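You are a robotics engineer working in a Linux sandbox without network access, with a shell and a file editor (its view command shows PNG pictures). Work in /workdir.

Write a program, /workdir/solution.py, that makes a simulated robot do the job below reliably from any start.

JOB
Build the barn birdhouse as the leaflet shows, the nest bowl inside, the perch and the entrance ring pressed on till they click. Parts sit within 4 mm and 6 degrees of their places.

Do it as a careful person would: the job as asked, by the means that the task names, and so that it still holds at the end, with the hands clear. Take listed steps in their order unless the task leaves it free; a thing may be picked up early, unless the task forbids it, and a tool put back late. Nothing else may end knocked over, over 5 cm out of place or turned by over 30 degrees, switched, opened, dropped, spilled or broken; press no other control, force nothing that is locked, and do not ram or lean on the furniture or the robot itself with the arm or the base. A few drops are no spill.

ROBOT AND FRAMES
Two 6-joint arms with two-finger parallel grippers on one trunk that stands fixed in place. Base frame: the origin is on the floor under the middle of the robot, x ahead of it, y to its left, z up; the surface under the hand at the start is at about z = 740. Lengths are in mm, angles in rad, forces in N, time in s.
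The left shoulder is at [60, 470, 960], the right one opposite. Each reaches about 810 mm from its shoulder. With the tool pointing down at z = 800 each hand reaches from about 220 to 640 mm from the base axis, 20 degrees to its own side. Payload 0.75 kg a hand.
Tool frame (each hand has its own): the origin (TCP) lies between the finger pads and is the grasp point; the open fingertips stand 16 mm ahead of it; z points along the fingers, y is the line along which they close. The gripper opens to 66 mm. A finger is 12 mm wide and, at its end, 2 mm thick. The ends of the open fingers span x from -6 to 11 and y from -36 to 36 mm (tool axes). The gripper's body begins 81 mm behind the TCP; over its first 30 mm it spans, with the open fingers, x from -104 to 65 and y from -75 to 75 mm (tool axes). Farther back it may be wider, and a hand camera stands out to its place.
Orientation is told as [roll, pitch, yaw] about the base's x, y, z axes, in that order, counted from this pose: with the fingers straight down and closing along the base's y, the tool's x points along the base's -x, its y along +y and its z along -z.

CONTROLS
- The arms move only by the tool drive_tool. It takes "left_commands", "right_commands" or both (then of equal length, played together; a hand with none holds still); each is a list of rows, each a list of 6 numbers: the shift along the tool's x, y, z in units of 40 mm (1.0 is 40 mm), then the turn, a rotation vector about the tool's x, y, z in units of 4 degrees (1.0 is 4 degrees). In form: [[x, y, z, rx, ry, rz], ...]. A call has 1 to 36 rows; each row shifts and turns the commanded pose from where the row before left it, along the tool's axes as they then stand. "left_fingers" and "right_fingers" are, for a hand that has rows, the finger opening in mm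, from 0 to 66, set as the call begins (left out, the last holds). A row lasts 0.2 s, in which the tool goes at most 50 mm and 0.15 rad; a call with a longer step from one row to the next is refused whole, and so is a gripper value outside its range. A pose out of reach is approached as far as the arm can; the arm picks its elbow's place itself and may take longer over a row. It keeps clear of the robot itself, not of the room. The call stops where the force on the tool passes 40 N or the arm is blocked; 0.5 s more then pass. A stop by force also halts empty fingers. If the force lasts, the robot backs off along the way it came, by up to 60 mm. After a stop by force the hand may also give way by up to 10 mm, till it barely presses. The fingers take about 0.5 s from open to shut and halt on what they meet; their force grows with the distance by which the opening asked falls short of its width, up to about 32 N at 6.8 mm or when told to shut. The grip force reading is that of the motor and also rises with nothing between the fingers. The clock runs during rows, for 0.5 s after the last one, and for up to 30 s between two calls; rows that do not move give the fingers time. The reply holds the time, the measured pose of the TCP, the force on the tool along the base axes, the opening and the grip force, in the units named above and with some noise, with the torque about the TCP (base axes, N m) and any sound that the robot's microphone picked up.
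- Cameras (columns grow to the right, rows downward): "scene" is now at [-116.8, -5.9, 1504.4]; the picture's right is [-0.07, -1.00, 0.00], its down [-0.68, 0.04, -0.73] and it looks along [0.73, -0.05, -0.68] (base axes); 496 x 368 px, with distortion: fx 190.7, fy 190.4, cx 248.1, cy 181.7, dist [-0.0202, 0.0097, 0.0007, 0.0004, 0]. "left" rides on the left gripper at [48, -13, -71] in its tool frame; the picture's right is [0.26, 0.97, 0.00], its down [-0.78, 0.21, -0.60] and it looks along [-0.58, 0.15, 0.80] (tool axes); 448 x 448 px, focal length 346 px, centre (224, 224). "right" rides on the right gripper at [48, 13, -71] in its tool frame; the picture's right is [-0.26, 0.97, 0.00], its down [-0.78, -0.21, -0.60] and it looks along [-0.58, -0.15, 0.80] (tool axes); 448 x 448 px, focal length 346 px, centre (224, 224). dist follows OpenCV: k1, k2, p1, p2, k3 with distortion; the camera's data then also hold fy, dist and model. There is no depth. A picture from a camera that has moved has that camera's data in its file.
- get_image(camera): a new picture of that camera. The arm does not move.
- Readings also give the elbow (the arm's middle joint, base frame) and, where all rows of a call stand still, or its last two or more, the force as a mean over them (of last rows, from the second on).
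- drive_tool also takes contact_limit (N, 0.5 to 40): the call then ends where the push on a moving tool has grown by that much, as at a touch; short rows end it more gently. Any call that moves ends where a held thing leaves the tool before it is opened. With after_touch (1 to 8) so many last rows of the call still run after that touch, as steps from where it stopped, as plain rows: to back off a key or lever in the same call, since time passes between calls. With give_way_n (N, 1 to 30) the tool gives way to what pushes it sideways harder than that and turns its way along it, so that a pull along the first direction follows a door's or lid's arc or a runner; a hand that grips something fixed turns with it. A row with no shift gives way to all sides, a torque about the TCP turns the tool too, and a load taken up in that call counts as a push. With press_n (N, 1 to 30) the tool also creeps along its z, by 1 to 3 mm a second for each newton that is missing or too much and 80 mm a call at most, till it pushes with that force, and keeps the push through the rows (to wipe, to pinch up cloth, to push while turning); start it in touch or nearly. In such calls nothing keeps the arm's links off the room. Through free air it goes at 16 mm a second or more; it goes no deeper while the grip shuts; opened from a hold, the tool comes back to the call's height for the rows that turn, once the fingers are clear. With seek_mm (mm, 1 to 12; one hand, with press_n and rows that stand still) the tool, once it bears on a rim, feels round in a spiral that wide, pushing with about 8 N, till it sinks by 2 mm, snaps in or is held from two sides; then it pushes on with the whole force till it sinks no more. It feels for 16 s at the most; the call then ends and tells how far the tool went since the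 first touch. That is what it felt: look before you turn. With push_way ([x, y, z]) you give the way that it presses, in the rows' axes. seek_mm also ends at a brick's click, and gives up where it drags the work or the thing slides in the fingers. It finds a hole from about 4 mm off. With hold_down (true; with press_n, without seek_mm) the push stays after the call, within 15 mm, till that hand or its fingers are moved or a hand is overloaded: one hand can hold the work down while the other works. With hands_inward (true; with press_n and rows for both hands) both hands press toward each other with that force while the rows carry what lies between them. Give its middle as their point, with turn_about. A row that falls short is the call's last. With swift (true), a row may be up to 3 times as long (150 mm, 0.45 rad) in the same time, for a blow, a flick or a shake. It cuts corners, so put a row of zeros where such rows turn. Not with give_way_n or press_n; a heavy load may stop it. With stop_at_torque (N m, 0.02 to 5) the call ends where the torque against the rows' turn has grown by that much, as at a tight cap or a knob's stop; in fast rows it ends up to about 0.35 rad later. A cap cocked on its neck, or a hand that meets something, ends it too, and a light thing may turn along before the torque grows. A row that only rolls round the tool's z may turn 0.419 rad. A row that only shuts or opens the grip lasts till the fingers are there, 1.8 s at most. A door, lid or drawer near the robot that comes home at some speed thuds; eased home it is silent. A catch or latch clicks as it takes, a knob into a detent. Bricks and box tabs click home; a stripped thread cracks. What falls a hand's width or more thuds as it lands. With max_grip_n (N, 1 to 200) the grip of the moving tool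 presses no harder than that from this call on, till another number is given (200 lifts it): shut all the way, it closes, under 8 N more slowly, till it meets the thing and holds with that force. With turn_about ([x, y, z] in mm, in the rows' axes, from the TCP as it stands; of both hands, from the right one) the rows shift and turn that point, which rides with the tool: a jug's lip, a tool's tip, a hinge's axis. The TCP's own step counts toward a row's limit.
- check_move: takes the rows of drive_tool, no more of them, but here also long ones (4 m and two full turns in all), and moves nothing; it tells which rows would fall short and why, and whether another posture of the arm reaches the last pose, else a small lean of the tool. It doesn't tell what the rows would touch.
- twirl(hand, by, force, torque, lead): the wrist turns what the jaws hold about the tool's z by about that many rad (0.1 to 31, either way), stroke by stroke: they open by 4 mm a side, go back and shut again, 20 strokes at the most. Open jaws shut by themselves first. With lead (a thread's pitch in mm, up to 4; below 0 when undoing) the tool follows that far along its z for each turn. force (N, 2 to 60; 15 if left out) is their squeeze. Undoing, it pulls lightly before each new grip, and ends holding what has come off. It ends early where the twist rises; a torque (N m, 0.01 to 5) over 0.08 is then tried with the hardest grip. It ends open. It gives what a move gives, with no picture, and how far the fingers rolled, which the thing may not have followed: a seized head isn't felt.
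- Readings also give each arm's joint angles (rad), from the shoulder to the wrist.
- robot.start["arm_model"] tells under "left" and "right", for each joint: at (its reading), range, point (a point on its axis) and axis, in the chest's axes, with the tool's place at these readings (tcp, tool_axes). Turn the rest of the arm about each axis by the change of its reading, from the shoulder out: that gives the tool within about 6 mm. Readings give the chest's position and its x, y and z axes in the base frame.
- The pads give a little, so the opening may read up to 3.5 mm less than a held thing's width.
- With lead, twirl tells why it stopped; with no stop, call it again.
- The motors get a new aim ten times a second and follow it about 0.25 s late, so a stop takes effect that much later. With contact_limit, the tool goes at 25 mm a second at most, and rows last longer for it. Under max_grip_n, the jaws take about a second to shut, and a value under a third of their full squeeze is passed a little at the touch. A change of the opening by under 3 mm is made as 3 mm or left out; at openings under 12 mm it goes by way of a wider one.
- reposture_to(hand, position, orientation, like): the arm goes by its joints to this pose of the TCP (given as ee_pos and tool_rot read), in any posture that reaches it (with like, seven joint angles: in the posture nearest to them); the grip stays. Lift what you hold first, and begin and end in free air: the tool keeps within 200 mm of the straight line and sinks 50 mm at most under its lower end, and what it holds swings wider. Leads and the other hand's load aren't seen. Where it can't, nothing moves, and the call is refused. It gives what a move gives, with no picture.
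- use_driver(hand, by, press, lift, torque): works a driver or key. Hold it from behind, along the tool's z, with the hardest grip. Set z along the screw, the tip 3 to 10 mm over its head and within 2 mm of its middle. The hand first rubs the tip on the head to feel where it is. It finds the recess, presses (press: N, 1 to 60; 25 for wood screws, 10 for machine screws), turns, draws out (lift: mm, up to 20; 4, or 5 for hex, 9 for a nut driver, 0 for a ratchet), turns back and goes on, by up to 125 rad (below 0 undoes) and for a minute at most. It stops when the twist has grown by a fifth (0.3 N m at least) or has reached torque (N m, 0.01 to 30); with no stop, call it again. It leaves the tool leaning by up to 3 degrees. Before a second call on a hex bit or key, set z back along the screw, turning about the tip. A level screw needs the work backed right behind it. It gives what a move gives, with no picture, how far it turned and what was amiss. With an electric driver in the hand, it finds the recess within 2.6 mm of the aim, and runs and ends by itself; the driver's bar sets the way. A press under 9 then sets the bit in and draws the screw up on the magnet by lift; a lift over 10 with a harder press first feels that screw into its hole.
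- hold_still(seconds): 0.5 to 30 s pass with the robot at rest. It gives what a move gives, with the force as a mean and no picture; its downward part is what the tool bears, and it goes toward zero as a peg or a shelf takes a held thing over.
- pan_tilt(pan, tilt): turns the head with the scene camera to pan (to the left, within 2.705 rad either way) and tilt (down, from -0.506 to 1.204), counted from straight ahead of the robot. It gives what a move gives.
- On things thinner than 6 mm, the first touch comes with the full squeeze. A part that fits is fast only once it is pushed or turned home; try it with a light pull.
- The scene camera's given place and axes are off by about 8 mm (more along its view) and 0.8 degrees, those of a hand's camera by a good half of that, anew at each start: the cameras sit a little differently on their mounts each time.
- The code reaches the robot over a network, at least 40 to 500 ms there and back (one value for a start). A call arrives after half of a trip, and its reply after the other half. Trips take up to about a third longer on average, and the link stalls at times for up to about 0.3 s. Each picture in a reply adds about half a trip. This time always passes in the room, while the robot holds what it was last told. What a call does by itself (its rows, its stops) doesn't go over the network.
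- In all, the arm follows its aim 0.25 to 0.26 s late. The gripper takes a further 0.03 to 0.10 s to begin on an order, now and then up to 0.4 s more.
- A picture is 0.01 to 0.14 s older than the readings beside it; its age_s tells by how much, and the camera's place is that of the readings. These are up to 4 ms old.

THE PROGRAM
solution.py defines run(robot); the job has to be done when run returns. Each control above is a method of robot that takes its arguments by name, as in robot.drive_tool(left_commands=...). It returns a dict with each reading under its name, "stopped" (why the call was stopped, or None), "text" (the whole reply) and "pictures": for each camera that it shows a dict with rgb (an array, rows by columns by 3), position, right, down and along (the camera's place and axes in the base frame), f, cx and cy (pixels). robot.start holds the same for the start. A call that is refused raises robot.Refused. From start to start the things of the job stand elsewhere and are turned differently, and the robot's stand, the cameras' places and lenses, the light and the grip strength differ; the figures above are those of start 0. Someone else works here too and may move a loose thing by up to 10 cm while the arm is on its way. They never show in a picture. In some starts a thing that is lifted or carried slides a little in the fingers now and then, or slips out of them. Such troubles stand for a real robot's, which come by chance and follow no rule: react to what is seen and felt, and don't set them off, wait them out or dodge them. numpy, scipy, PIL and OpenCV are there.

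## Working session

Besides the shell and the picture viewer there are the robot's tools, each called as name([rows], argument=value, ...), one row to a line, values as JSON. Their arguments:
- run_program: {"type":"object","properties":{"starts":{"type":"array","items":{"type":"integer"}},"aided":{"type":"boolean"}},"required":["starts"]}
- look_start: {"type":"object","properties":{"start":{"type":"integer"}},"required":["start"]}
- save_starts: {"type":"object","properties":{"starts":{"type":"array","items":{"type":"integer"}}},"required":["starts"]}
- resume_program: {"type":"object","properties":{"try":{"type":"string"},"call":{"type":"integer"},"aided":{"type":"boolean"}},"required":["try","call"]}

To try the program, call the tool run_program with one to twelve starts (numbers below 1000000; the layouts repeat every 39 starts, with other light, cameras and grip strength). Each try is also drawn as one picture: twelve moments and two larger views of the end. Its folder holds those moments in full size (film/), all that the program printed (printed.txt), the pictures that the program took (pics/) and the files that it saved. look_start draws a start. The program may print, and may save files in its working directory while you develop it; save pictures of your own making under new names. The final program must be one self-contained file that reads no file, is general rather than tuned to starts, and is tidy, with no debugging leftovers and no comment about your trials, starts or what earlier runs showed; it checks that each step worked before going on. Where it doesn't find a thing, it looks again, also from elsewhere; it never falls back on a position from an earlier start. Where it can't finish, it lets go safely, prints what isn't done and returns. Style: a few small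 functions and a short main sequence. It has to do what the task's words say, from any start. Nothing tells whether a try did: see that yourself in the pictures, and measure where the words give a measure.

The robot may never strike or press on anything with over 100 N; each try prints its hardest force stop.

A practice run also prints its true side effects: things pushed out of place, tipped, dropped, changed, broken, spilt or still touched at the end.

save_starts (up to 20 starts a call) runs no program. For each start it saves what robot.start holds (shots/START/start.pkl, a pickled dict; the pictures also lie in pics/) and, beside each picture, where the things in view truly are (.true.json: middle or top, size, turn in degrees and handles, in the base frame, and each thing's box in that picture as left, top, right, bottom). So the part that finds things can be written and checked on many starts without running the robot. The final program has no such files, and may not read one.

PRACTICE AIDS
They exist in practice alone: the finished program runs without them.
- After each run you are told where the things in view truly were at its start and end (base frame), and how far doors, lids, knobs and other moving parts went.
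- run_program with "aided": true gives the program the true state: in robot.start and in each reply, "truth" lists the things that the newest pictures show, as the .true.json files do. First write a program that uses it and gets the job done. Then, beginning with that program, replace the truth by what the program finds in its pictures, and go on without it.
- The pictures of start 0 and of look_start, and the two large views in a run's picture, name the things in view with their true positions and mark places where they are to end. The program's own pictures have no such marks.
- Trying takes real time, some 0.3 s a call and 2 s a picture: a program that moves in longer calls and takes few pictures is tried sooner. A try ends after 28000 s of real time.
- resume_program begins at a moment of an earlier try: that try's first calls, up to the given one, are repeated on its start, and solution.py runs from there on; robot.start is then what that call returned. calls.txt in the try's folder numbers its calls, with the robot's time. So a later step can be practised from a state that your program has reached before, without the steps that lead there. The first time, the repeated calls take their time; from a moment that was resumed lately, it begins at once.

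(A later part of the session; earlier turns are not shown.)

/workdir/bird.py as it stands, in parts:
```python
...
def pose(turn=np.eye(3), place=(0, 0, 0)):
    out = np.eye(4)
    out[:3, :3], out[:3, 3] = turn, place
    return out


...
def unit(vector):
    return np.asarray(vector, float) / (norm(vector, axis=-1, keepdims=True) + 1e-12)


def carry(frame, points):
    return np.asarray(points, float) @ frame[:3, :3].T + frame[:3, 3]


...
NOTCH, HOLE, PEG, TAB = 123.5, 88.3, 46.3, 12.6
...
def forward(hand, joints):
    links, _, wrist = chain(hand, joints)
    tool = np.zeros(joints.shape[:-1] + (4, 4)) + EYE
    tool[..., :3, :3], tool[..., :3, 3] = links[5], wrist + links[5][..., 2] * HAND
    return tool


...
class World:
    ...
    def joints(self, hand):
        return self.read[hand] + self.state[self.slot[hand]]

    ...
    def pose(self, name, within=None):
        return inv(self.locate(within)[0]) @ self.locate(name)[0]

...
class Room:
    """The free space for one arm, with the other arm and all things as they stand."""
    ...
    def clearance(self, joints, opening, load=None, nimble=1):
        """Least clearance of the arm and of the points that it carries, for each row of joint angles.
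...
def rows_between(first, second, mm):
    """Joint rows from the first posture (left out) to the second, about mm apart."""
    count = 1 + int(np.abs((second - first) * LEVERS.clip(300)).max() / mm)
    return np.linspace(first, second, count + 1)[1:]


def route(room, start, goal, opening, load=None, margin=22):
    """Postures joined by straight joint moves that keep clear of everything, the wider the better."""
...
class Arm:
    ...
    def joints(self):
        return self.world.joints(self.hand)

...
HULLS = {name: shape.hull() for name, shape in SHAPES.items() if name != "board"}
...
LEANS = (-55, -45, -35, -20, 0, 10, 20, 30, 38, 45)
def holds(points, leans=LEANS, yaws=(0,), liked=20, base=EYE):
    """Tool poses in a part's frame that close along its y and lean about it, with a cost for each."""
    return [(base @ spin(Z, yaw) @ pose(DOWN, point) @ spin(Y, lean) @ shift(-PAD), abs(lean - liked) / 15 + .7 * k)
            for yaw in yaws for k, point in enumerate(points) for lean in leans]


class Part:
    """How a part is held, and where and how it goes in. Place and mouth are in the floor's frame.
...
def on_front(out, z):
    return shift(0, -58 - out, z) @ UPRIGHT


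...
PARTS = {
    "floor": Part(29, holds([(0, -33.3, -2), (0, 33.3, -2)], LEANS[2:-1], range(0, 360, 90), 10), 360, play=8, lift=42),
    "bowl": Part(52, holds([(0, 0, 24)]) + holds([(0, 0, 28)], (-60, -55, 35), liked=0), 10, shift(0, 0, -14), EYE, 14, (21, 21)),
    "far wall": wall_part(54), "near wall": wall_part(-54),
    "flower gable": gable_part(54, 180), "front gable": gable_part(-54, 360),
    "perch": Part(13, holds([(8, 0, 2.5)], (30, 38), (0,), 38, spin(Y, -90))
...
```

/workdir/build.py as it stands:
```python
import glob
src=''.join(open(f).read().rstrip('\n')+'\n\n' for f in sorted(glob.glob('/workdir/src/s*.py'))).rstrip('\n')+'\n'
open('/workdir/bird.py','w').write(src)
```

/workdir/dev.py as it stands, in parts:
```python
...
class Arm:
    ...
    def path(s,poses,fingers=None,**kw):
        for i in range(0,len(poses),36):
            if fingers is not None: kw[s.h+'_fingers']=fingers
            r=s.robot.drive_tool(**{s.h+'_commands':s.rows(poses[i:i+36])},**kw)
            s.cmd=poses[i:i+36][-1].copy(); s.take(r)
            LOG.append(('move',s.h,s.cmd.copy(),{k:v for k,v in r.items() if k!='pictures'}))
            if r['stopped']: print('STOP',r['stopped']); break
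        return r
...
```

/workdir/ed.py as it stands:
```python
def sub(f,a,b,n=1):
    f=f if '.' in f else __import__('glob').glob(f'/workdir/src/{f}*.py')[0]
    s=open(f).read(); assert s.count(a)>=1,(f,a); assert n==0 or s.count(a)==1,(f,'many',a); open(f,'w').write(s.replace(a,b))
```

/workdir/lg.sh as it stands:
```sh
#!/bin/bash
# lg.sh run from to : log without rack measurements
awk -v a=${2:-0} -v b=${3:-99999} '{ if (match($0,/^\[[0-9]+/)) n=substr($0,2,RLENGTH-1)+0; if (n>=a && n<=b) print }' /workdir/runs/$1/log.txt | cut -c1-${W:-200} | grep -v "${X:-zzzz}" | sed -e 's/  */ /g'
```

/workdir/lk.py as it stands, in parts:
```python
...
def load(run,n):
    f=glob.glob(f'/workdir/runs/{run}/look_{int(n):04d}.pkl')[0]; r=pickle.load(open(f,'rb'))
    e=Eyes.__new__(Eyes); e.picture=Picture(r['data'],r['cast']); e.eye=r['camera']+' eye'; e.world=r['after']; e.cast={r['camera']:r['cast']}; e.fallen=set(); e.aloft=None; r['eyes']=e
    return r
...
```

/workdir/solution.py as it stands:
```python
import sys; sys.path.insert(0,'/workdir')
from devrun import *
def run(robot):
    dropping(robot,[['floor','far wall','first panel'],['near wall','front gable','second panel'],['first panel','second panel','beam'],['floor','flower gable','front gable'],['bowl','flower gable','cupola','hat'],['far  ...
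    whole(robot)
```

```bash
cd /workdir && python - <<'E'
from ed import sub
sub('s8','''    "ring": Part(48, holds([(0, 0, 2.5)], liked=0), 15, on_front(6, HOLE), on_front(6, HOLE), 6, (17, 17)),''',
'''    "ring": Part(48, holds([(0, 0, 2.5)], (*LEANS[:3], -17, *LEANS[4:]), liked=0), 15,
                 on_front(6, HOLE), on_front(6, HOLE), 6, (17, 17)),''')
sub('s8','RING_HOLD = unit((-.24, .34, .91))','RING_HOLD = unit((-.245, .29, .925))')
E
python build.py; cat ev.sh; ./ev.sh 049_start367 330 9999 | cut -c1-150 | head -90
```

```text
#!/bin/bash
# ev.sh run from to: events only
X='\] \+[lrs] \|settle\|sight\|hover\|slide\|in hand\|checkpoint\|^ \|^Trace' ./lg.sh $1 ${2:-0} ${3:-9999} | cut -c1-${C:-120}
[332 780s] gripped perch 11.6 [ 1.29 2.4 -0.06 -0.42 -0.17 0.27]
[342 801s] hampered? 1.6 11.6 0.36
[356 817s] splay False
[356 817s] off perch 2.6 2.3
[357 823s] pinching (np.float64(3.0), 0)
[364 844s] !! drive_tool None snap time: 844.5 | left_ee_pos: [247.9, 419.8, 1061.2] | left_tool_rot: [-0.01, -0.195, -0
[364 844s] clinch right [ 0.09 -0. -1. ] 43.0 snap 33.2 [0.82 0.58 1.74 0.24 0.3 0.03]
[366 849s] plan ring right 9.5 z [ 0.3 -0.17 -0.94]
[376 869s] gripped ring 46.6 [ 0.39 0.1 -0.27 -0.26 0.02 -0.76]
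[380 880s] !! drive_tool None thud time: 879.8 | left_ee_pos: [247.8, 419.8, 1061.2] | left_tool_rot: [-0.01, -0.195, -0
[381 881s] DROPPED ring 24 37 [ 352.85 -122.91 940.78]
[381 881s] TROUBLE the ring is not where it was
[385 888s] spot score ring 0.71
[385 888s] plan ring right 9.6 z [ 0.33 0.09 -0.94]
[392 901s] gripped ring 45.4 [-0.77 0.62 -0.45 -0.54 -0.29 -0.2 ]
[401 924s] hampered? 0.5 4.1 0.63
[403 924s] hook [np.float64(22.3)]
[410 937s] pinching (np.float64(2.6666666666666665), 3)
[417 952s] clinch left [ 0.57 0. -0.82] 19.2 32.7 [ 0.03 1.12 -0.12 -0.29 0.04 -0.26]
[418 954s] rock 3 2 {'left': 19.2, 'right': 45.4} [ 2.07 -0.64 -6.87 1.09 0.8 0.36]
[419 956s] rock 6 4 {'left': 19.2, 'right': 45.4} [ 3.69 -0.53 -8.51 2.77 1.87 0.43]
[420 957s] rock 10 4 {'left': 19.2, 'right': 45.4} [ 5.01 -0.52 -10.05 2.86 1.87 0.46]
[421 959s] rock 0 0 {'left': 19.4, 'right': 45.4} [ 1.27 -0.03 -4.88 0.2 0.07 0.75]
[423 962s] pinching (np.float64(1.6666666666666667), 6)
[430 975s] clinch left [ 0.34 0. -0.94] 19.6 32.4 [ 0.1 -1.19 1.45 0.27 0.18 -0.06]
[431 977s] rock 3 2 {'left': 19.4, 'right': 45.4} [ 0.21 0.63 -8.28 1.78 0.69 -0.17]
[432 978s] rock 6 4 {'left': 19.4, 'right': 45.4} [ 1.78 0.37 -10.01 3.45 0.8 -0.36]
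[433 980s] rock 10 4 {'left': 19.4, 'right': 45.4} [ 4.22 -0.03 -11.96 3.57 0.75 -0.31]
[434 981s] rock 0 0 {'left': 19.7, 'right': 45.4} [ 1.32 0.93 -6.64 0.14 -0.39 0.19]
[436 985s] pinching (np.float64(1.0), 2)
[442 995s] clinch left [ 0.64 0. -0.77] 19.7 33.2 [-0.77 -1.3 0.92 0.44 -0.15 -0.19]
[443 997s] rock 3 2 {'left': 19.4, 'right': 45.4} [ 1.21 0.63 -8.66 1.17 0.78 -0.42]
[444 998s] rock 6 4 {'left': 19.2, 'right': 45.4} [ 2.33 0.94 -10.05 2.75 1.78 -0.55]
[445 1000s] rock 10 4 {'left': 19.2, 'right': 45.4} [ 4.69 0.35 -11.72 2.82 1.58 -0.39]
[446 1002s] rock 0 0 {'left': 19.6, 'right': 45.4} [ 0.52 1.16 -5.97 0.21 -0.16 0.23]
[449 1008s] TROUBLE the ring did not click
[456 1028s] set down [ 1.58 1.69 0.03 0.11 -0.16 0.37]
[459 1032s] plan ring right 9.6 z [ 0. 0.34 -0.94]
[466 1045s] gripped ring 46.8 [ 0.15 0.48 -0.06 0.05 -0.01 0.04]
[475 1069s] hampered? 0.7 3.8 0.61
[477 1069s] hook [np.float64(25.3)]
[483 1080s] pinching (np.float64(0.6666666666666665), 3)
[489 1094s] clinch left [ 0.57 0. -0.82] 19.2 32.8 [-0.63 0.47 1.24 -0.13 -0.2 -0.24]
[490 1095s] rock 3 2 {'left': 19.2, 'right': 46.8} [ 2.6 0.03 -5.91 0.88 0.82 -0.27]
[491 1097s] rock 6 4 {'left': 19.2, 'right': 46.8} [ 4.83 0.05 -8.29 2.56 1.6 -0.31]
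[492 1098s] rock 10 4 {'left': 19.2, 'right': 46.8} [ 6.02 0.02 -9.9 2.48 1.47 -0.21]
[493 1100s] rock 0 0 {'left': 19.4, 'right': 46.8} [ 3.82 0.25 -5.49 -0.16 -0.59 0.06]
[495 1104s] pinching (np.float64(0.3333333333333335), 3)
[501 1114s] clinch left [ 0.5 0. -0.87] 19.4 33.0 [-1.95 -0.37 -0.43 -0.13 0.06 0.18]
[502 1115s] rock 3 2 {'left': 19.2, 'right': 46.8} [ 0.95 1.69 -6.9 1.37 0.77 -0.61]
[503 1117s] rock 6 4 {'left': 19.2, 'right': 46.8} [ 2.86 1.97 -8.86 3. 1.41 -0.7 ]
[504 1118s] rock 10 4 {'left': 19.2, 'right': 46.8} [ 5. 1.6 -10.46 2.89 1.22 -0.61]
[505 1120s] rock 0 0 {'left': 19.4, 'right': 46.8} [ 0.94 1.66 -6.05 -0.13 -0.25 0.05]
[507 1124s] pinching (np.float64(0.6666666666666665), 2)
[513 1133s] clinch left [ 0.57 0. -0.82] 19.2 32.7 [ 0.29 0.54 0.38 -0.39 0.16 0.23]
[514 1135s] rock 3 2 {'left': 19.0, 'right': 46.8} [ 1.68 1.93 -8. 1.24 0.56 -0.56]
[515 1136s] rock 6 4 {'left': 19.0, 'right': 46.8} [ 3.3 2.12 -10.01 3.04 1.54 -0.77]
[516 1138s] rock 10 4 {'left': 19.0, 'right': 46.8} [ 5.08 1.78 -11.6 3.12 1.49 -0.69]
[517 1140s] rock 0 0 {'left': 19.2, 'right': 46.8} [ 1.14 1.84 -7.47 -0.07 -0.19 0.13]
[520 1146s] TROUBLE the ring did not click
[526 1155s] hampered? 0.5 1.0 0.57
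[528 1155s] hook [np.float64(21.0)]
[534 1166s] pinching (np.float64(0.6666666666666665), 2)
[540 1178s] clinch left [ 0.57 0. -0.82] 19.0 33.2 [-0.54 1.69 -0.64 -0.29 -0.06 -0.28]
[541 1179s] rock 3 2 {'left': 19.0, 'right': 46.8} [ 2.59 -0.13 -7.69 2.76 2.64 -0.25]
[542 1181s] rock 6 4 {'left': 19.0, 'right': 46.8} [ 4.41 0.21 -9.75 4.47 3.65 -0.26]
[543 1182s] rock 10 4 {'left': 19.0, 'right': 46.8} [ 5.23 -0.04 -10.52 4.31 3.56 -0.24]
[544 1184s] rock 0 0 {'left': 19.0, 'right': 46.8} [ 2.65 -0.25 -7.15 1.43 1.74 0.1 ]
[546 1188s] pinching (np.float64(0.3333333333333335), 2)
[552 1197s] clinch left [ 0.5 0. -0.87] 19.2 33.5 [ 1.04 1.65 1.74 -0.09 0.08 0.12]
[553 1198s] rock 3 2 {'left': 19.2, 'right': 46.8} [ 0.09 0.95 -7.99 3.17 2.91 -0.82]
[554 1200s] rock 6 4 {'left': 19.2, 'right': 46.8} [ 1.52 1.45 -9.5 4.47 3.59 -0.75]
[555 1202s] rock 10 4 {'left': 19.2, 'right': 46.8} [ 4.26 0.98 -11.77 4.71 3.49 -0.52]
[556 1203s] rock 0 0 {'left': 19.4, 'right': 46.8} [ 1.73 0.58 -7.52 1.7 1.81 -0.05]
[558 1207s] pinching (np.float64(-0.24943892271887558), 2)
[564 1215s] clinch left [ 0.5 0. -0.87] 19.4 33.1 [-2.39 0.26 0.82 0.25 -0.09 -0.08]
[565 1217s] rock 3 2 {'left': 19.4, 'right': 46.8} [ 3.13 0.6 -7.54 3.12 2.67 -0.41]
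[566 1218s] rock 6 4 {'left': 19.4, 'right': 46.8} [ 3.72 0.83 -8.62 4.75 3.41 -0.61]
[567 1220s] rock 10 4 {'left': 19.4, 'right': 46.8} [ 6.34 0.74 -9.97 4.65 3.36 -0.36]
[568 1222s] rock 0 0 {'left': 19.4, 'right': 46.8} [ 2.42 0.41 -6.28 1.7 1.59 0.08]
[571 1228s] TROUBLE the ring did not click
[578 1251s] set down [ 3.05 2.39 0.1 0.48 -0.29 -0.27]
[581 1255s] plan ring right -11.9 z [ 0. 0.34 -0.94]
[581 1255s] relay ring right 11.998067194160262 [ 355.39 -144.76 750.81]
[588 1290s] gripped ring 45.9 [ 0.74 -1.39 0.27 0.16 0.82 0.42]
[596 1302s] set down [ 0.18 0.77 -0. 0.41 -0.15 -0.07]
[599 1306s] plan ring right -11.9 z [ 0. 0.34 -0.94]
[599 1306s] relay ring right 11.999039250393292 [ 355.39 -144.77 750.82]
[607 1340s] gripped ring 45.9 [-0.62 0.81 0.29 0.09 0.74 0.25]
[614 1350s] set down [ 0.98 2.14 -0.12 0.4 -0.32 0.43]
```

```bash
cd /workdir && grep -n '"ring"' src/s2_shapes.py; ls runs/049_start367 | grep look_03[6-9] | tr '\n' ' '; python lk.py 049_start367 '369@ring!' '371@ring!' '387@ring!' '389@ring!' '395@ring!' '401@ring!' c=3 || grep -n "ring: ok" runs/049_start367/log.txt | awk '{print $1}' | sed 's/.*\[//' | tr '\n' ' '
```

```text
229:    "ring": ring_shape(), "beam": beam_shape(), "first panel": panel_shape(), "second panel": panel_shape(),
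look_0360.pkl look_0369.pkl look_0371.pkl look_0378.pkl look_0385.pkl look_0387.pkl look_0389.pkl look_0394.pkl look_0398.pkl look_0399.pkl 110 319 369 371 378 387 389 394 398 399 402 403 409 410 453 459 461 463 468 472 473 476 477 482 483 523 524 527 528 533 534 575 581 583 585 590 592 599 601 603 609 611 617 619 621 627 629 635 637 639 644 646 652 654 656 661 663 670 672 674 679 681 687 689 691 697 699 705 707 709 715 717 723 725 727 734 736 742 744 746 752 754 760 762 764 769 771 777 779 781 787 789 795 797 799 805 807 813 815 817 824 826 832 834 836 842 844 851 853 855 864 866 872 874 876 881 883 889 891 893 898 900 906 908 910 916 918 924 926 928 935 937 943 945 947 953 955 961 963 965 970 972 978 980 982 987 989 995 997 999 1005 1007 1013 1015 1017 1022 1024 1031 1033 1035 1042 1044 1050 1052 1054 1060 1062 1068 1070 1072 1077 1079 1086 1088 1090 1097 1099 1105 1107 1109 1115 1117 1123 1125 1127 1132 1134 1140 1142 1144 1152 1154 1160 1162 1164 1169 1171 1177 Traceback (most recent call last):
  File "/workdir/lk.py", line 26, in <module>
    plain=a.endswith('!'); a=a.rstrip('!'); n,_,c=a.partition('@'); r=load(run,n)
                                                                      ~~~~^^^^^^^
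  File "/workdir/lk.py", line 4, in load
    f=glob.glob(f'/workdir/runs/{run}/look_{int(n):04d}.pkl')[0]; r=pickle.load(open(f,'rb'))
      ~~~~~~~~~~~~~~~~~~~~~~~~~~~~~~~~~~~~~~~~~~~~~~~~~~~~~~~^^^
IndexError: list index out of range
```

```bash
cd /workdir && grep -n 'def ring_shape' -A6 src/s2_shapes.py; python lk.py 049_start367 '369@ring!' '371@ring!' '378@ring!' '387@ring!' '389@ring!' '394@ring!' c=3
```

```text
161:def ring_shape():
162-    shape = Shape([(-24, -10, -6), (24, 10, 6)], [(-10, -24, -6), (10, 24, 6)], [(-18, -18, -6), (18, 18, 6)])
163-    return shape.prism(circle(24), -6, 6, "white", holes=[circle(17.3)])
164-
165-
166-def perch_shape():
167-    rim, socket, cap = circle(6.5, corners=20), circle(3.3, corners=16), circle(5, corners=20)
```

View /workdir/v/a.png

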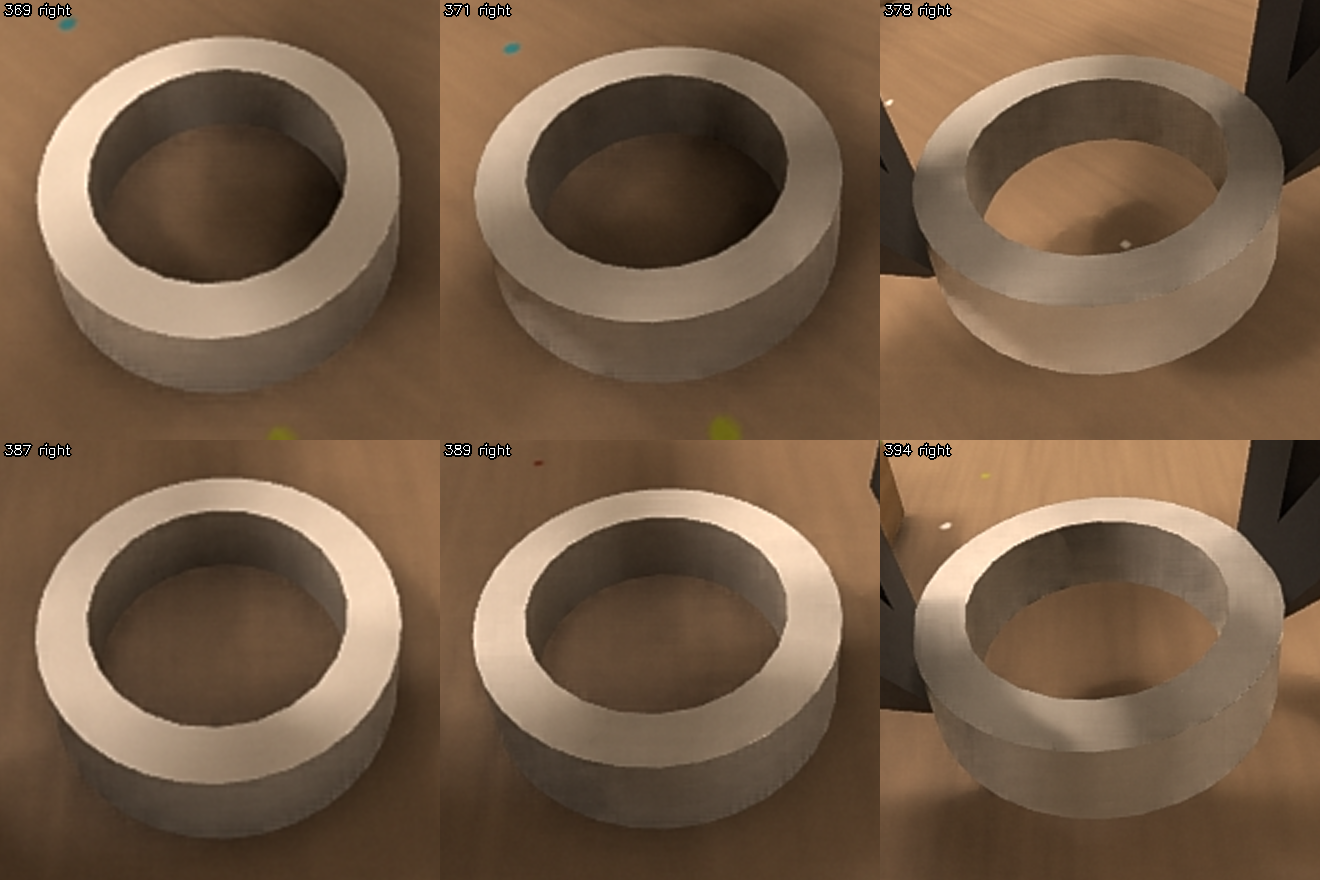

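```bash
cd /workdir && for d in runs/0[34]*; do if grep -q "DROPPED ring\|TROUBLE the ring is not" $d/log.txt 2>/dev/null; then echo "$d: $(grep -c 'DROPPED ring' $d/log.txt) $(grep 'clinch left\|rock .*snap' $d/log.txt | cut -c1-75 | sed 's/\[[^]]*\]//g' | tr -s ' ' | tr '\n' ';' | cut -c1-200)"; fi; done; echo; grep -h 'clinch left' runs/0{36,37,39,41,44,46}*/log.txt | sed 's/\[[^]]*\]//g' | awk '{print $3, ($4=="snap"?"S":"-")}' | sort | uniq -c | tr '\n' ';'; ls runs/049_start367/film | head -20
```

```text
runs/037_start223: 0  clinch left 19.2 snap 33.1 [ 0.73 0.74 2.9;
runs/049_start367: 1  clinch left 19.2 32.7 [ 0.03 1.12 -0.12 -0; clinch left 19.6 32.4 [ 0.1 -1.19 1.45 0; clinch left 19.7 33.2 [-0.77 -1.3 0.92 0; clinch left 19.2 32.8 [-0.63 0.47 1.24 -; clinch left 19.4 33.0 [-1.95 
runs/049_start369: 1 

      2 19.0 S;      9 19.1 S;      1 19.2 -;     34 19.2 S;      4 19.3 S;      3 19.4 -;      8 19.4 S;      4 19.5 -;      1 19.5 S;      2 19.6 -;00_0s.png
01_63s.png
02_138s.png
03_262s.png
04_411s.png
05_634s.png
06_925s.png
07_1138s.png
08_1428s.png
09_1951s.png
10_2407s.png
11_2940s.png
```

```bash
cd /workdir && C=130 ./ev.sh 049_start369 300 9999 | grep -v "spot score .* 0$" | head -50; echo; grep -n "DROPPED cupola" runs/049_start374/log.txt; C=130 ./ev.sh 049_start374 660 9999 | grep -v "spot score .* 0$" | head -50
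```

```text
[305 704s] splay False
[305 704s] off flower gable 0.9 0.4
[305 704s] plan front gable left 6.2 z [ 0.77 -0. -0.64]
[315 731s] gripped front gable 7.4 [ 0.42 -0.34 -0.7 0.01 0.06 0.06]
[324 759s] hampered? 0.5 2.2 0.42
[326 759s] hook [np.float64(-8.7)]
[345 782s] hook [np.float64(-9.4)]
[361 803s] splay False
[361 803s] off front gable 0.3 0.1
[364 820s] orient perch -0.8061272391980627 0.62248564 [-0.17 0.32 0. ]
[366 827s] orient perch 0.9106341093769974 0.00411129 [-0.29 0.55 0. ]
[366 827s] plan perch right -1.1 z [ 0.76 0.2 -0.62]
[366 827s] relay perch right 6.595262775347263 [ 418.11 -398.79 751.98]
[375 857s] gripped perch 12.0 [-0.55 1.07 0.9 0.03 -0.34 -0.17]
[380 866s] DROPPED perch 11 30 [ 446.87 -419.88 828.19]
[380 866s] TROUBLE the perch is not where it was
[384 872s] spot score perch 0.56
[386 877s] orient perch -0.7817189536672203 0.04472828 [0.07 0.2 0. ]
[389 887s] orient perch 0.7335805447752058 0.34616446 [0.09 0.29 0. ]
[392 896s] orient perch -0.6563585077724595 0.053810358 [ 0.16 0.48 -0. ]
[392 896s] plan perch right 1.5 z [ 0.87 0. -0.5 ]
[401 914s] TROUBLE the way to the perch is blocked
[401 914s] plan perch right -1.5 z [ 0.76 -0.2 -0.62]
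[401 914s] relay perch right 11.504565686610446 [ 417.97 -398.85 752.04]
[409 936s] gripped perch 11.6 [ 0.54 0.34 0.13 -0.06 0.15 -0.09]
[416 951s] set down [-0.37 -1.02 -1.9 -0.26 0.35 -0.38]
[419 955s] plan perch right 9.9 z [ 0.79 0. -0.62]
[427 972s] gripped perch 11.6 [-0.19 -0.16 -0.37 0.17 -0.4 -0.23]
[436 997s] hampered? 2.2 14.0 0.35
[454 1021s] splay False
[454 1021s] off perch 2.3 4.0
[455 1027s] pinching (np.float64(3.0), 0)
[462 1049s] !! drive_tool None snap time: 1049.2 | left_ee_pos: [258.9, 419.4, 1063.3] | left_tool_rot: [0.017, -0.227, -0.276] | 
[462 1049s] clinch right [ 0.09 -0. -1. ] 43.1 snap 25.4 [ 0.64 1.51 0.38 -0.07 0.11 0.31]
[464 1054s] plan ring right 9.5 z [-0.3 0.17 -0.94]
[472 1066s] gripped ring 46.1 [-0.32 0.39 0.27 -0.26 -0.11 0.05]
[476 1074s] !! drive_tool None thud time: 1074.1 | left_ee_pos: [258.8, 419.4, 1063.2] | left_tool_rot: [0.017, -0.227, -0.276] | 
[477 1076s] DROPPED ring 6 34 [ 259.73 -158.9 809.86]
[477 1076s] TROUBLE the ring is not where it was
[524 1197s] TROUBLE the ring is not where it was
[559 1291s] TROUBLE the ring is not where it was
[606 1410s] TROUBLE the ring is not where it was
[641 1502s] TROUBLE the ring is not where it was
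[676 1599s] TROUBLE the ring is not where it was
[711 1696s] TROUBLE the ring is not where it was
[752 1806s] TROUBLE the ring is not where it was
[752 1806s] Traceback (most recent call last):
bird.Lost: the ring is not where it was


1119:[591 1336s] DROPPED cupola 16 20 [ 406.19   58.74 1029.47]
[660 1530s] spot score cupola 0.33
[686 1620s] TROUBLE the cupola is not where it was
[708 1683s] spot score cupola 0.36
[726 1740s] TROUBLE the cupola is not where it was
[748 1802s] spot score cupola 0.31
[766 1860s] TROUBLE the cupola is not where it was
[788 1923s] spot score cupola 0.36
[810 2010s] TROUBLE the cupola is not where it was
[852 2139s] TROUBLE the cupola is not where it was
[874 2203s] spot score cupola 0.33
[895 2269s] TROUBLE the cupola is not where it was
[895 2269s] Traceback (most recent call last):
bird.Lost: the cupola is not where it was
```

```bash
cd /workdir && cat src/s6_arm.py; python lk.py 049_start374 '660!' '708!' '748!' c=3
```

```text
# ---------------------------------------------------------------- moving an arm

PARK = {"left": np.array([-.25, -.45, 1.95, 0, 1.45, 0]), "right": np.array([.25, -.45, 1.95, 0, 1.45, 0])}
DRAG = np.array([2.5, 16.8, 6.6, 2.3, 3.6, 2.6]) / 1000
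LADEN = np.array([0, -.03, -.005, 0, 0, 0])
ROW_UNITS = np.repeat([40, np.radians(4)], 3)
OPEN = 66
GRIPPING, WEIGHTS = shift(PAD) @ spin(X, 180), np.array([1, 1, .3, 18, 18, 18])


def read_pose(reply, hand):
    turn = Rotation.from_euler("xyz", reply[hand + "_tool_rot"]).as_matrix()
    return pose(turn @ DOWN, reply[hand + "_ee_pos"])


def rows_between(first, second, mm):
    """Joint rows from the first posture (left out) to the second, about mm apart."""
    count = 1 + int(np.abs((second - first) * LEVERS.clip(300)).max() / mm)
    return np.linspace(first, second, count + 1)[1:]


def route(room, start, goal, opening, load=None, margin=22):
    """Postures joined by straight joint moves that keep clear of everything, the wider the better."""
    ends = np.minimum(room.clearance([start, goal], opening, load) - 2, margin)

    def toll(first, second):
        rows, total = rows_between(first, second, 18), 0
        need = [end + .1 * norm((rows - joints) * LEVERS, axis=1) for end, joints in zip(ends, (start, goal))]
        need = np.minimum(np.minimum(*need), margin)
        for k in range(min(3, len(rows)))[::-1]:
            clear = room.clearance(rows[k::3], opening, load)
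            if (clear < need[k::3]).any():
                return np.inf
            total += (np.maximum(22 - clear, 0) ** 2).sum() * .2
        return total

    def raised(joints):
        tool = forward(room.hand, joints)
        ways = [Z * 60, Z * 140, Z * 50 - tool[:3, 2] * 50, Z * 110 - tool[:3, 2] * 90, -tool[:3, 2] * 70]
        ways += [Z * 25 + way * 35 for way in (X, -X, Y, -Y)] * bool(room.clearance(joints, opening, load) < 12)
        return [*backward(room.hand, [shift(way) @ tool for way in ways]), joints - [0, .15, 0, 0, 0, 0],
                joints - [0, .4, -.15, 0, 0, 0]]

    rng = np.random.default_rng(0)
    vias = raised(start) + raised(goal) + [PARK[room.hand]]
    vias += [start + (goal - start) * rng.uniform(0, 1, 6) + rng.normal([0, -.3, .1, 0, 0, 0], .25) for _ in range(30)]
    vias = [via for via in vias if leeway(via) > 0 and room.clearance(via, opening, load)[0] > 8]
    nodes = np.array([start, goal] + vias)
    length = norm((nodes[:, None] - nodes) * LEVERS, axis=2) + 40
    queue, done = [(0, 0, [0], True)], set()
    while queue:
        bound, cost, way, checked = heapq.heappop(queue)
        if way[-1] in done or bound == np.inf:
            continue
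        if not checked:
            extra = toll(*nodes[way[-2:]])
            heapq.heappush(queue, (bound + extra, cost + extra, way, True))
        elif way[-1] == 1:
            return nodes[way]
        else:
            done.add(way[-1])
            for node, total in enumerate(cost + length[way[-1]]):
                heapq.heappush(queue, (total + length[node, 1] - 40, total, way + [node], False))
    if margin > 8:
        return route(room, start, goal, opening, load, margin - 8)
    raise Trouble(f"the {room.hand} arm finds no free way")


def level_route(world, room, goal, opening, load):
    """Postures that carry the heavy floor on low and level, round things rather than over them; else any route."""
    hand, held, things = room.hand, world.pose("floor", room.hand), world.obstacles(["floor"], ground=False)

    def toll(rows):
        tools, clear = forward(hand, rows), room.clearance(rows, opening, load)
        shadow = (load @ tools[:, :3, :3].transpose(0, 2, 1) + tools[:, None, :3, 3]) * [1, 1, 0] + Z * (BOARD + 9)
        beside = distances(shadow, things).min(1)
        return 1 + np.maximum(22 - beside, 0) ** 2 / 60 + np.maximum(22 - clear, 0) ** 3 / 40

    spots = np.array([shift(x, y, 0) for x in range(-80, 241, 20) for y in range(-240, 241, 20)])
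    frames = spots[:, None] @ forward(hand, goal) @ held @ np.array([spin(Z, yaw) for yaw in range(0, 360, 12)])
    joints = backward(hand, frames.reshape(-1, 4, 4) @ inv(held))
    joints = joints[(leeway(joints) > .02) & (joints[:, 1] < max(1.06, goal[1], world.joints(hand)[1]) + .02)]
    joints = np.vstack([world.joints(hand), goal, joints])
    frames, tolls = forward(hand, joints) @ held, np.concatenate([toll(rows) for rows in np.array_split(joints, 60)])
    tree = KDTree(np.c_[frames[:, :2, 3], frames[:, :2, 0] * 90, joints * 25])
    steps = tree.sparse_distance_matrix(tree, 38, output_type="coo_matrix")
    steps.data = (steps.data + 1) * tolls[steps.col]
    onward, way = dijkstra(steps.tocsr(), indices=1, return_predecessors=True)[1], [0]
    while onward[way[-1]] >= 0:
        way.append(onward[way[-1]])
    log('level route', way[-1], tolls[way].round(), to_twist(frames[1] @ inv(frames[0]))[5])
    if way[-1] != 1 or tolls[way].max() > max(70, *tolls[:2]):
        return route(room, joints[0], goal, opening, load)
    return np.vstack([joints[0], (joints[way[:-1]] + joints[way[1:]]) / 2, goal])


class Arm:
    """Drives one arm in true joint angles, making up for the friction in its soft joints."""

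    def __init__(self, robot, world, hand):
        self.robot, self.world, self.hand = robot, world, hand
        self.sag, self.drag, self.sense = np.array([0, -.004, -.001, 0, 0, 0]), DRAG, np.zeros(6)
        self.command, self.load, self.heard = read_pose(robot.start, hand), None, ""
        self.note(robot.start)
        self.aim = self.joints()

    def joints(self):
        return self.world.joints(self.hand)

    def tool(self):
        return forward(self.hand, self.joints())

    def note(self, reply):
        for hand in HANDS:
            self.world.read[hand] = backward(hand, read_pose(reply, hand))
            self.world.opening[hand] = reply[hand + "_gripper_width"]
        self.reply = reply

    def send(self, commands, fingers=None):
        """Plays rows of commanded joint angles."""
        zero = self.joints() - self.world.read[self.hand]
        poses, rows = [self.command], []
        for target in forward(self.hand, np.atleast_2d(commands) - zero):
            mm, degrees = gap(poses[-1], target)
            for left in range(1 + int(max(mm / 46, degrees / 8.2)), 0, -1):
                rows.append(np.rint(to_twist(inv(poses[-1]) @ target) / left / ROW_UNITS * 400) / 400)
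                poses.append(poses[-1] @ to_pose(rows[-1] * ROW_UNITS))
        grip = {} if fingers is None else {self.hand + "_fingers": float(fingers)}
        for first in range(0, len(rows), 36):
            chunk = np.array(rows[first:first + 36]).tolist()
            self.note(self.robot.drive_tool(**{self.hand + "_commands": chunk}, **grip))
            self.heard += str(self.reply.get("heard", ""))
            self.command = poses[first + len(chunk)]
            if self.reply["stopped"]:
                self.command, self.aim = read_pose(self.reply, self.hand), self.joints()
                self.sense = np.zeros(6)
                self.check_load()
                raise Trouble(f"the {self.hand} arm was stopped")
            if "out of reach" in self.reply["text"]:
                self.command, self.aim = read_pose(self.reply, self.hand), self.joints()
                raise Trouble(f"the {self.hand} arm fell short")

    def lead(self, joints):
        """The command that takes the joints on to these angles, across their dead bands."""
        moving = np.abs(joints - self.aim) * LEVERS > .2
        self.sense, self.aim = np.where(moving, [np.sign(joints - self.aim), joints], [self.sense, self.aim])
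        return joints + self.sag + self.sense * self.drag

    def learn(self, goal):
        """Corrects sag and drag by where the joints came to rest after a free move."""
        short = np.clip(goal - self.joints(), -.02, .02)
        self.sag = self.sag + short * [.35, .6, .4, .35, .35, .3]
        self.drag = np.clip(self.drag + np.clip(short * self.sense, -.004, .004) * .1, DRAG * .4, DRAG * 1.7)

    def follow(self, rows, fingers=None, free=True):
        """Plays rows of joint angles. A move in touch goes on from the last aim, a free one from where the arm is."""
        if free:
            self.aim, self.sense = self.joints(), np.zeros(6)
        commands = [self.lead(joints) for joints in rows]
        self.send(commands + commands[-1:], fingers)
        if free:
            self.learn(rows[-1])

    def supple(self, tools, tip, weights, resting=True):
        """Joint rows for tool poses with the sticky shoulder at rest or easing in; the others keep the tip on its way."""
        rows = backward(self.hand, tools)
        easing = (self.aim[1] - rows[0, 1]) * np.maximum(1 - np.arange(len(rows)) / 7, 0)
        slope = weights[:, None] * (adjoint(inv(tools[-1] @ tip)) @ screws(self.hand, rows[-1]))
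        way = np.insert(-np.linalg.lstsq(np.delete(slope, 1, 1), slope[:, 1], rcond=None)[0], 1, 1)
        give = .04 / np.abs(way).max()
        return rows + np.outer(np.clip(self.joints()[1] - rows[:, 1] if resting else easing, -give, give), way)

    def settle(self, tool, within, tip=GRIPPING, weights=WEIGHTS):
        """Runs up to a pose along the tip's axis, again and again till the tip (in the tool's frame) is in place."""
        def miss(joints):
            return to_twist(inv(tool @ tip) @ forward(self.hand, joints) @ tip)
        tools = np.array([tool @ tip @ shift(0, 0, back) @ inv(tip) for back in (4, 4, 2, 0)])
        for turn, limit in enumerate(within * np.linspace(1, 1.8, 7)):
            rows = self.supple(tools, tip, weights)
            resting = norm(miss(rows[-1]) * weights) < limit * .6 and abs(rows[-1, 1] - self.joints()[1]) < .0003
            self.follow(rows if resting else backward(self.hand, tools[-1:]))
            log('      settle', int(resting), miss(self.joints()) * [1, 1, 1, 57, 57, 57], round(1000 * (self.joints() - backward(self.hand, tool))[1], 1))
            left = miss(self.joints())
            if norm(left * weights) < limit * (resting or within > .7) or turn and norm(left[:3]) > 7:
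                return

    def line(self, tool, mm):
        distance, degrees = gap(self.tool(), tool)
        count = 1 + int(max(distance, degrees * 3) / mm)
        rows = backward(self.hand, [between(self.tool(), tool, (k + 1) / count) for k in range(count)])
        if leeway(rows).min() < -.07 or np.abs(np.diff(np.r_[[self.joints()], rows], axis=0)).max() > .6:
            raise Trouble(f"the {self.hand} arm can't go straight there")
        return rows

    def glide(self, tool, mm=10, fingers=None, free=True):
        self.follow(self.line(tool, mm), fingers, free)

    def haul(self, way):
        """Draws what the hand grips along a way, leading the soft arm by as much as it takes."""
        start, lead = self.tool(), np.zeros(3)
        for _ in range(9):
            miss = start[:3, 3] + way - self.tool()[:3, 3]
            log('      haul', miss, lead, self.reply[self.hand + '_ft_force'])
            if miss @ unit(way) < 4:
                return
            leads = np.linspace(lead, lead + unit(miss) * min(norm(miss), 16), 6)[1:]
            self.follow(backward(self.hand, [shift(lead) @ start for lead in leads]), free=False)
            lead = leads[-1]

    def check_load(self):
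        if self.load and self.world.opening[self.hand] < 3:
            raise Lost(self.load)

    def carried(self):
        return carry(self.world.pose(self.load, self.hand), HULLS[self.load]) if self.load else None

    def travel(self, goal, fingers=None):
        """Goes round everything to a posture, slowly where it passes close and after a stop by force."""
        if leeway(goal) < -.06:
            raise Trouble(f"the {self.hand} arm does not reach that far")
        bulk = max(self.world.opening[self.hand], fingers or 0), self.carried()
        for pace in np.array([1, .5, .3]) * {None: 19, "floor": 10}.get(self.load, 14):
            room = Room(self.world, self.hand, [self.load])
            way = level_route(self.world, room, goal, *bulk) if self.load == "floor" else route(room, self.joints(), goal, *bulk)
            rows = np.vstack([rows_between(a, b, pace * np.clip(min(a[2], b[2]), .4, 1)) for a, b in zip(way, way[1:])])
            rows = rows[(room.clearance(rows, *bulk) < 22) | (np.arange(len(rows))[::-1] % 2 == 0)]
            braking = [rows[-2] * (1 - share) + rows[-1] * share for share in (.65, .9, 1)] if len(rows) > 1 else rows
            with contextlib.suppress(Trouble):
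                return self.follow(np.vstack([rows[:-1], braking]), fingers)
            self.check_load()
        raise Trouble(f"the {self.hand} arm is held up")

    def park(self):
        if norm((self.joints() - PARK[self.hand]) * LEVERS) > 40:
            self.travel(PARK[self.hand])

    def grip(self, opening):
        """Sets the fingers, again if that is stopped. Gives the width that they reach."""
        self.heard = ""
        for _ in range(3):
            self.aim, self.sense = self.joints(), np.zeros(6)
            with contextlib.suppress(Trouble):
                self.send([self.aim + self.sag] * 4, opening)
                break
        return self.world.opening[self.hand]

    def let_go(self, opening):
        self.sag, self.load = self.unladen if self.load else self.sag, None
        self.grip(opening)
        self.glide(self.tool() @ shift(0, 0, -BACK_OFF), 7)


HULLS = {name: shape.hull() for name, shape in SHAPES.items() if name != "board"}
```

View /workdir/v/a.png

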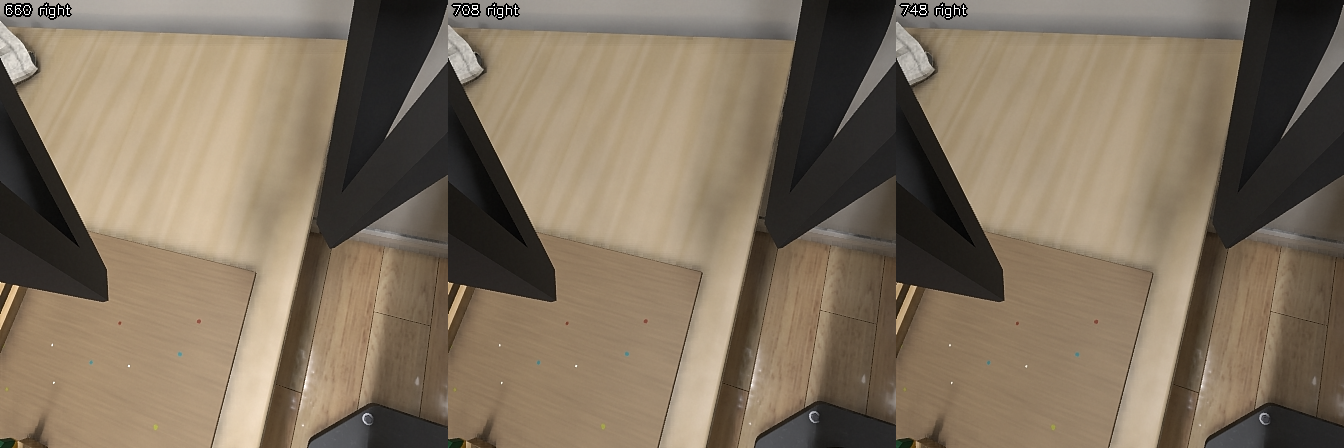

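```bash
cd /workdir && sed -n 296,366p src/sa_build.py; sed -n '1,/^class Room/p' src/s5_world.py | grep -n "SURROUNDS\|home\|def " 
```

```text
    def sunk(self):
        """How deep the part is in, at its highest corner."""
        corners = carry(self.reached(), level(rect(*self.part.half * 1.6), 0))
        return 0 if norm(corners.mean(0)[:2]) > 3 else -corners[:, 2].max()

    def report(self, tag):
        log(tag, to_twist(self.reached()) * [1, 1, 1, 57, 57, 57], round(self.sunk(), 1))

    def sight(self):
        """Measures the part and the house with the cameras that are on them."""
        world, eyes, seen, beside = self.world, self.builder.eyes, set(), set()
        bearing = list(dict.fromkeys(["floor", *self.hosts]))
        others = [name for name in self.builder.places if name not in [*bearing, self.name, "bowl"]]
        for name in [*bearing, *others, self.name]:
            world.slacken(name, .6 if name == "floor" else 1)
        for hand in self.cameras:
            eyes.take(hand)
            seen |= {name for name in bearing if eyes.measure(name, far=name not in seen)}
            beside |= set(eyes.measure_all(others))
            seen |= {name for name in [self.name] if eyes.measure(name, far=name not in seen)}
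        self.report('sight')
        if self.name not in seen:
            raise Lost(self.name)
        if not seen & set(bearing) and len(beside) < 2:
            raise Lost("floor")

    def hover(self, motion, within):
        self.hold = self.world.pose(self.name, self.hand) @ self.tip
        self.arm.glide(self.tool(shift(0, 0, 4) @ motion), 4)
        self.arm.settle(self.tool(motion), within, self.hold, self.weights)
        self.report('hover')

    def slide(self, motions, short=False):
        tools = np.array([self.tool(motion) for motion in motions])
        self.arm.follow(self.arm.supple(tools, self.hold, self.weights, short), free=False)
        self.report('slide')
        self.sight()

    def approach(self):
        other, point = OTHER[self.hand], carry(self.mouth(), (0, 0, 14))
        aside = np.sign(self.part.mouth[1, 3]) * (self.name in GABLES)
        self.arm.travel(backward(self.hand, self.tool(shift(0, aside * 14, 24))))
        wish = unit(unit((point - SHOULDER[other]) * [1, 1, 0]) - Z * .5) * .6
        if "panel" in self.name:
            wish = wish * .6 - self.mouth()[:3, 2] * .7
        if self.name in PINCHES:
            wish = self.world.pose("floor")[:3, :3] @ (X - Z * .4)
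        if self.name != "bowl" and self.builder.post(other, point, 200, wish, ignore=[self.name]):
            self.cameras.insert(0, other)
        self.sight()
        self.hover(shift(0, aside * 2, 6), 1.6)

    def hampered(self):
        """Whether the part has slid so far in the fingers that the hand can't bring it home."""
        slid = norm(carry(inv(self.builder.move.grasp) @ self.world.pose(self.hand, self.name), PAD) - PAD)
        joints = backward(self.hand, self.tool(shift(0, 0, -self.part.depth)))
        clear = Room(self.world, self.hand, [self.name]).clearance(joints, self.part.width)[0]
        log('hampered?', round(slid, 1), round(clear, 1), round(leeway(joints), 2))
        return slid > 16 or slid > 4 and (clear < -1 or leeway(joints) < -.05)

    def circling(self, radius, z):
        """A rubbing motion. On the roof it keeps across the ridge, as the gables would tilt along it."""
        angles, twist = np.linspace(0, 4 * np.pi, 20), radius / max(self.part.half.max(), 25)
        sizes = np.minimum(angles / np.pi, 1) * np.minimum(4 - angles / np.pi, 1)
        return [shift(radius * size * np.cos(angle), radius * size * np.sin(angle) * (self.name not in ROOF), z)
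                @ spin(Z, np.degrees(twist * size * np.sin(angle * 1.5)) * .7) for angle, size in zip(angles, sizes)]

    def hook(self):
        """Tilts one edge into the mouth, draws it against the rim and swings the part on. False if there is no room."""
        (sides, stations), options = HOOKS[self.name], []
        rows = np.vstack([np.linspace(first, second, 4, False) for first, second in zip(stations, stations[1:])])
8:SURROUNDS = np.array([[(near + 28 * k, -20 - half, 67 * k - 6), (400, half - 20, 67 * k + 61)]
16:    def __init__(self):
20:        self.parent, self.base, self.read, self.opening, self.blocked, self.home = {}, {}, {}, {}, [], None
24:    def put(self, name, parent, frame, cover, twist=0):
30:    def loosen(self, name, cover):
33:    def slack(self, name):
45:    def slacken(self, name, scale=1):
52:    def tried(self, tools):
57:    def forget(self, name):
60:    def known(self):
63:    def joints(self, hand):
66:    def shape(self, name):
69:    def locate(self, name):
82:    def pose(self, name, within=None):
85:    def relate(self, name, within):
89:    def doubt(self, name, within):
93:    def fuse(self, name, eye, fit):
103:    def obstacles(self, ignore=(), ground=True):
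108:            groups.append((self.pose("board") if self.home is None else self.home, SURROUNDS))
113:def distances(points, obstacles):
```

```bash
cd /workdir && cat > t47.py <<'E'
"""how far loaded routes go over the board's front edge"""
from lk import *
import bird,re
bird.log=lambda *a: None
np.set_printoptions(precision=1,suppress=True,linewidth=200)
def one(run):
    L=open(f'runs/{run}/log.txt').read().splitlines(); out=[]
    for i,l in enumerate(L):
        m=re.match(r'\[(\d+) .*in hand ([a-z ]+) \d',l)
        if not m or m[2]=='floor': continue
        n,name=int(m[1]),m[2]
        k=n+1
        while k<n+12 and not os.path.exists(f'runs/{run}/look_{k:04d}.pkl'): k+=1
        if k>=n+12: continue
        w=load(run,n)['after']; w2=load(run,k)['after']; hand=w.parent[name]
        room=Room(w,hand,[name]); ld=carry(w.pose(name,hand),HULLS[name]); t=time.time()
        try: way=route(room,w.joints(hand),w2.joints(hand),w.opening[hand],ld)
        except Trouble: continue
        rows=np.vstack([rows_between(a,b,14) for a,b in zip(way,way[1:])]); P=forward(hand,rows); P=P[:,:3,:3]@ld.mean(0)+P[:,:3,3]
        x=P[:,0]-(w.home[0,3]-170)
        out.append((run,name,len(rows),(x<0).sum(),(x<30).sum(),x.min(),x[0],x[-1],P[:,2].max()-746,time.time()-t,room.clearance(rows,w.opening[hand],ld)[3:-3].min(initial=99)))
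    return out
from multiprocessing import Pool
runs=[os.path.basename(d) for p in sys.argv[1:] for d in sorted(glob.glob(f'/workdir/runs/{p}*'))]
with Pool(2) as p: R=sum(p.map(one,runs),[])
for name in PARTS:
    A=np.array([r[2:] for r in R if r[1]==name],float)
    if len(A): print(f'{name:14}',len(A),A.mean(0))
A=np.array([r[2:] for r in R],float); print(A.sum(0)[:3],A.mean(0))
E
python t47.py 041 044; sed -n 5,12p src/s5_world.py
```

```text
TRUNK = [(shift(-60, 0, 805), np.array([230, 600, 35]))] + [
    (shift(*SHOULDER[hand][:2], 920), np.array([75, 75, 90])) for hand in HANDS]
# Round the board's first place: the leaflet behind it, and the wall and the cloth to its right.
SURROUNDS = np.array([[(near + 28 * k, -20 - half, 67 * k - 6), (400, half - 20, 67 * k + 61)]
                      for k in range(4) for near, half in ((200, 230), (218, 310))]
                     + [[(-999, -999, -99), (999, -662, 999)], [(230, -999, -99), (999, -450, 80)]])

multiprocessing.pool.RemoteTraceback: 
"""
Traceback (most recent call last):
  File "/workdir/t47.py", line 20, in one
    x=P[:,0]-(w.home[0,3]-170)
              ~~~~~~^^^^^
TypeError: 'NoneType' object is not subscriptable
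"""

The above exception was the direct cause of the following exception:

Traceback (most recent call last):
  File "/workdir/t47.py", line 25, in <module>
    with Pool(2) as p: R=sum(p.map(one,runs),[])
                             ~~~~~^^^^^^^^^^
TypeError: 'NoneType' object is not subscriptable
```

```bash
cd /workdir && sed -i "s/w.home\[0,3\]/w.pose('board')[0,3]/" t47.py && time python t47.py 041 044
```

```text
bowl           26 [ 56.5   0.9   4.4  55.  131.7  79.4 133.6   0.2  25.6]
far wall       24 [ 26.2   0.    0.  127.8 193.2 128.7 168.1   0.4  25.7]
near wall      23 [ 29.4   0.    2.8  19.5 198.9  19.5 264.3   0.4  34.8]
flower gable   23 [ 81.6   0.    0.   72.3 295.7  72.3 237.5   0.9  24.7]
front gable    23 [ 86.5   0.    0.   72.1 294.4  72.1 286.4   1.8  20.5]
perch          29 [ 42.8   0.    0.   82.9 129.4  88.9 103.3   0.1  28.7]
ring           29 [ 46.2   7.6  14.7  14.1  53.2  69.4 136.2   0.3  27.3]
beam           40 [ 50.    0.3   1.9  50.7  93.3  69.3 193.3   0.4  28.4]
first panel    22 [ 45.1   0.    0.  126.4 232.8 131.2 212.1   0.2  29.3]
second panel   22 [ 40.8   0.    4.   15.6 295.2  15.6 319.6   0.4  26.9]
cupola         21 [ 59.4   0.    0.1  66.6 131.8  74.3 283.2   0.3  28.2]
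hat            30 [ 41.8   0.7   4.3  42.9  99.6  71.5 223.    0.2  33.5]
vane           21 [ 76.    0.    0.   67.8 149.3  73.6 343.3   0.3  31.9]
[17202.   276.   899.] [ 51.7   0.8   2.7  61.1 167.4  74.4 215.8   0.4  28.2]
real	1m22.896s
user	2m40.749s
sys	0m0.884s
```

```bash
cd /workdir && python build.py && cp wrapper.py solution.py && cat solution.py && rm -rf runs/02[0-9]_* runs/03[0-3]_* && df -h /workdir | tail -1
```

```text
import sys; sys.path.insert(0,'/workdir')
from devrun import *
def run(robot):
    whole(robot)
/dev/vda        252G   36G   46G  45% /
```

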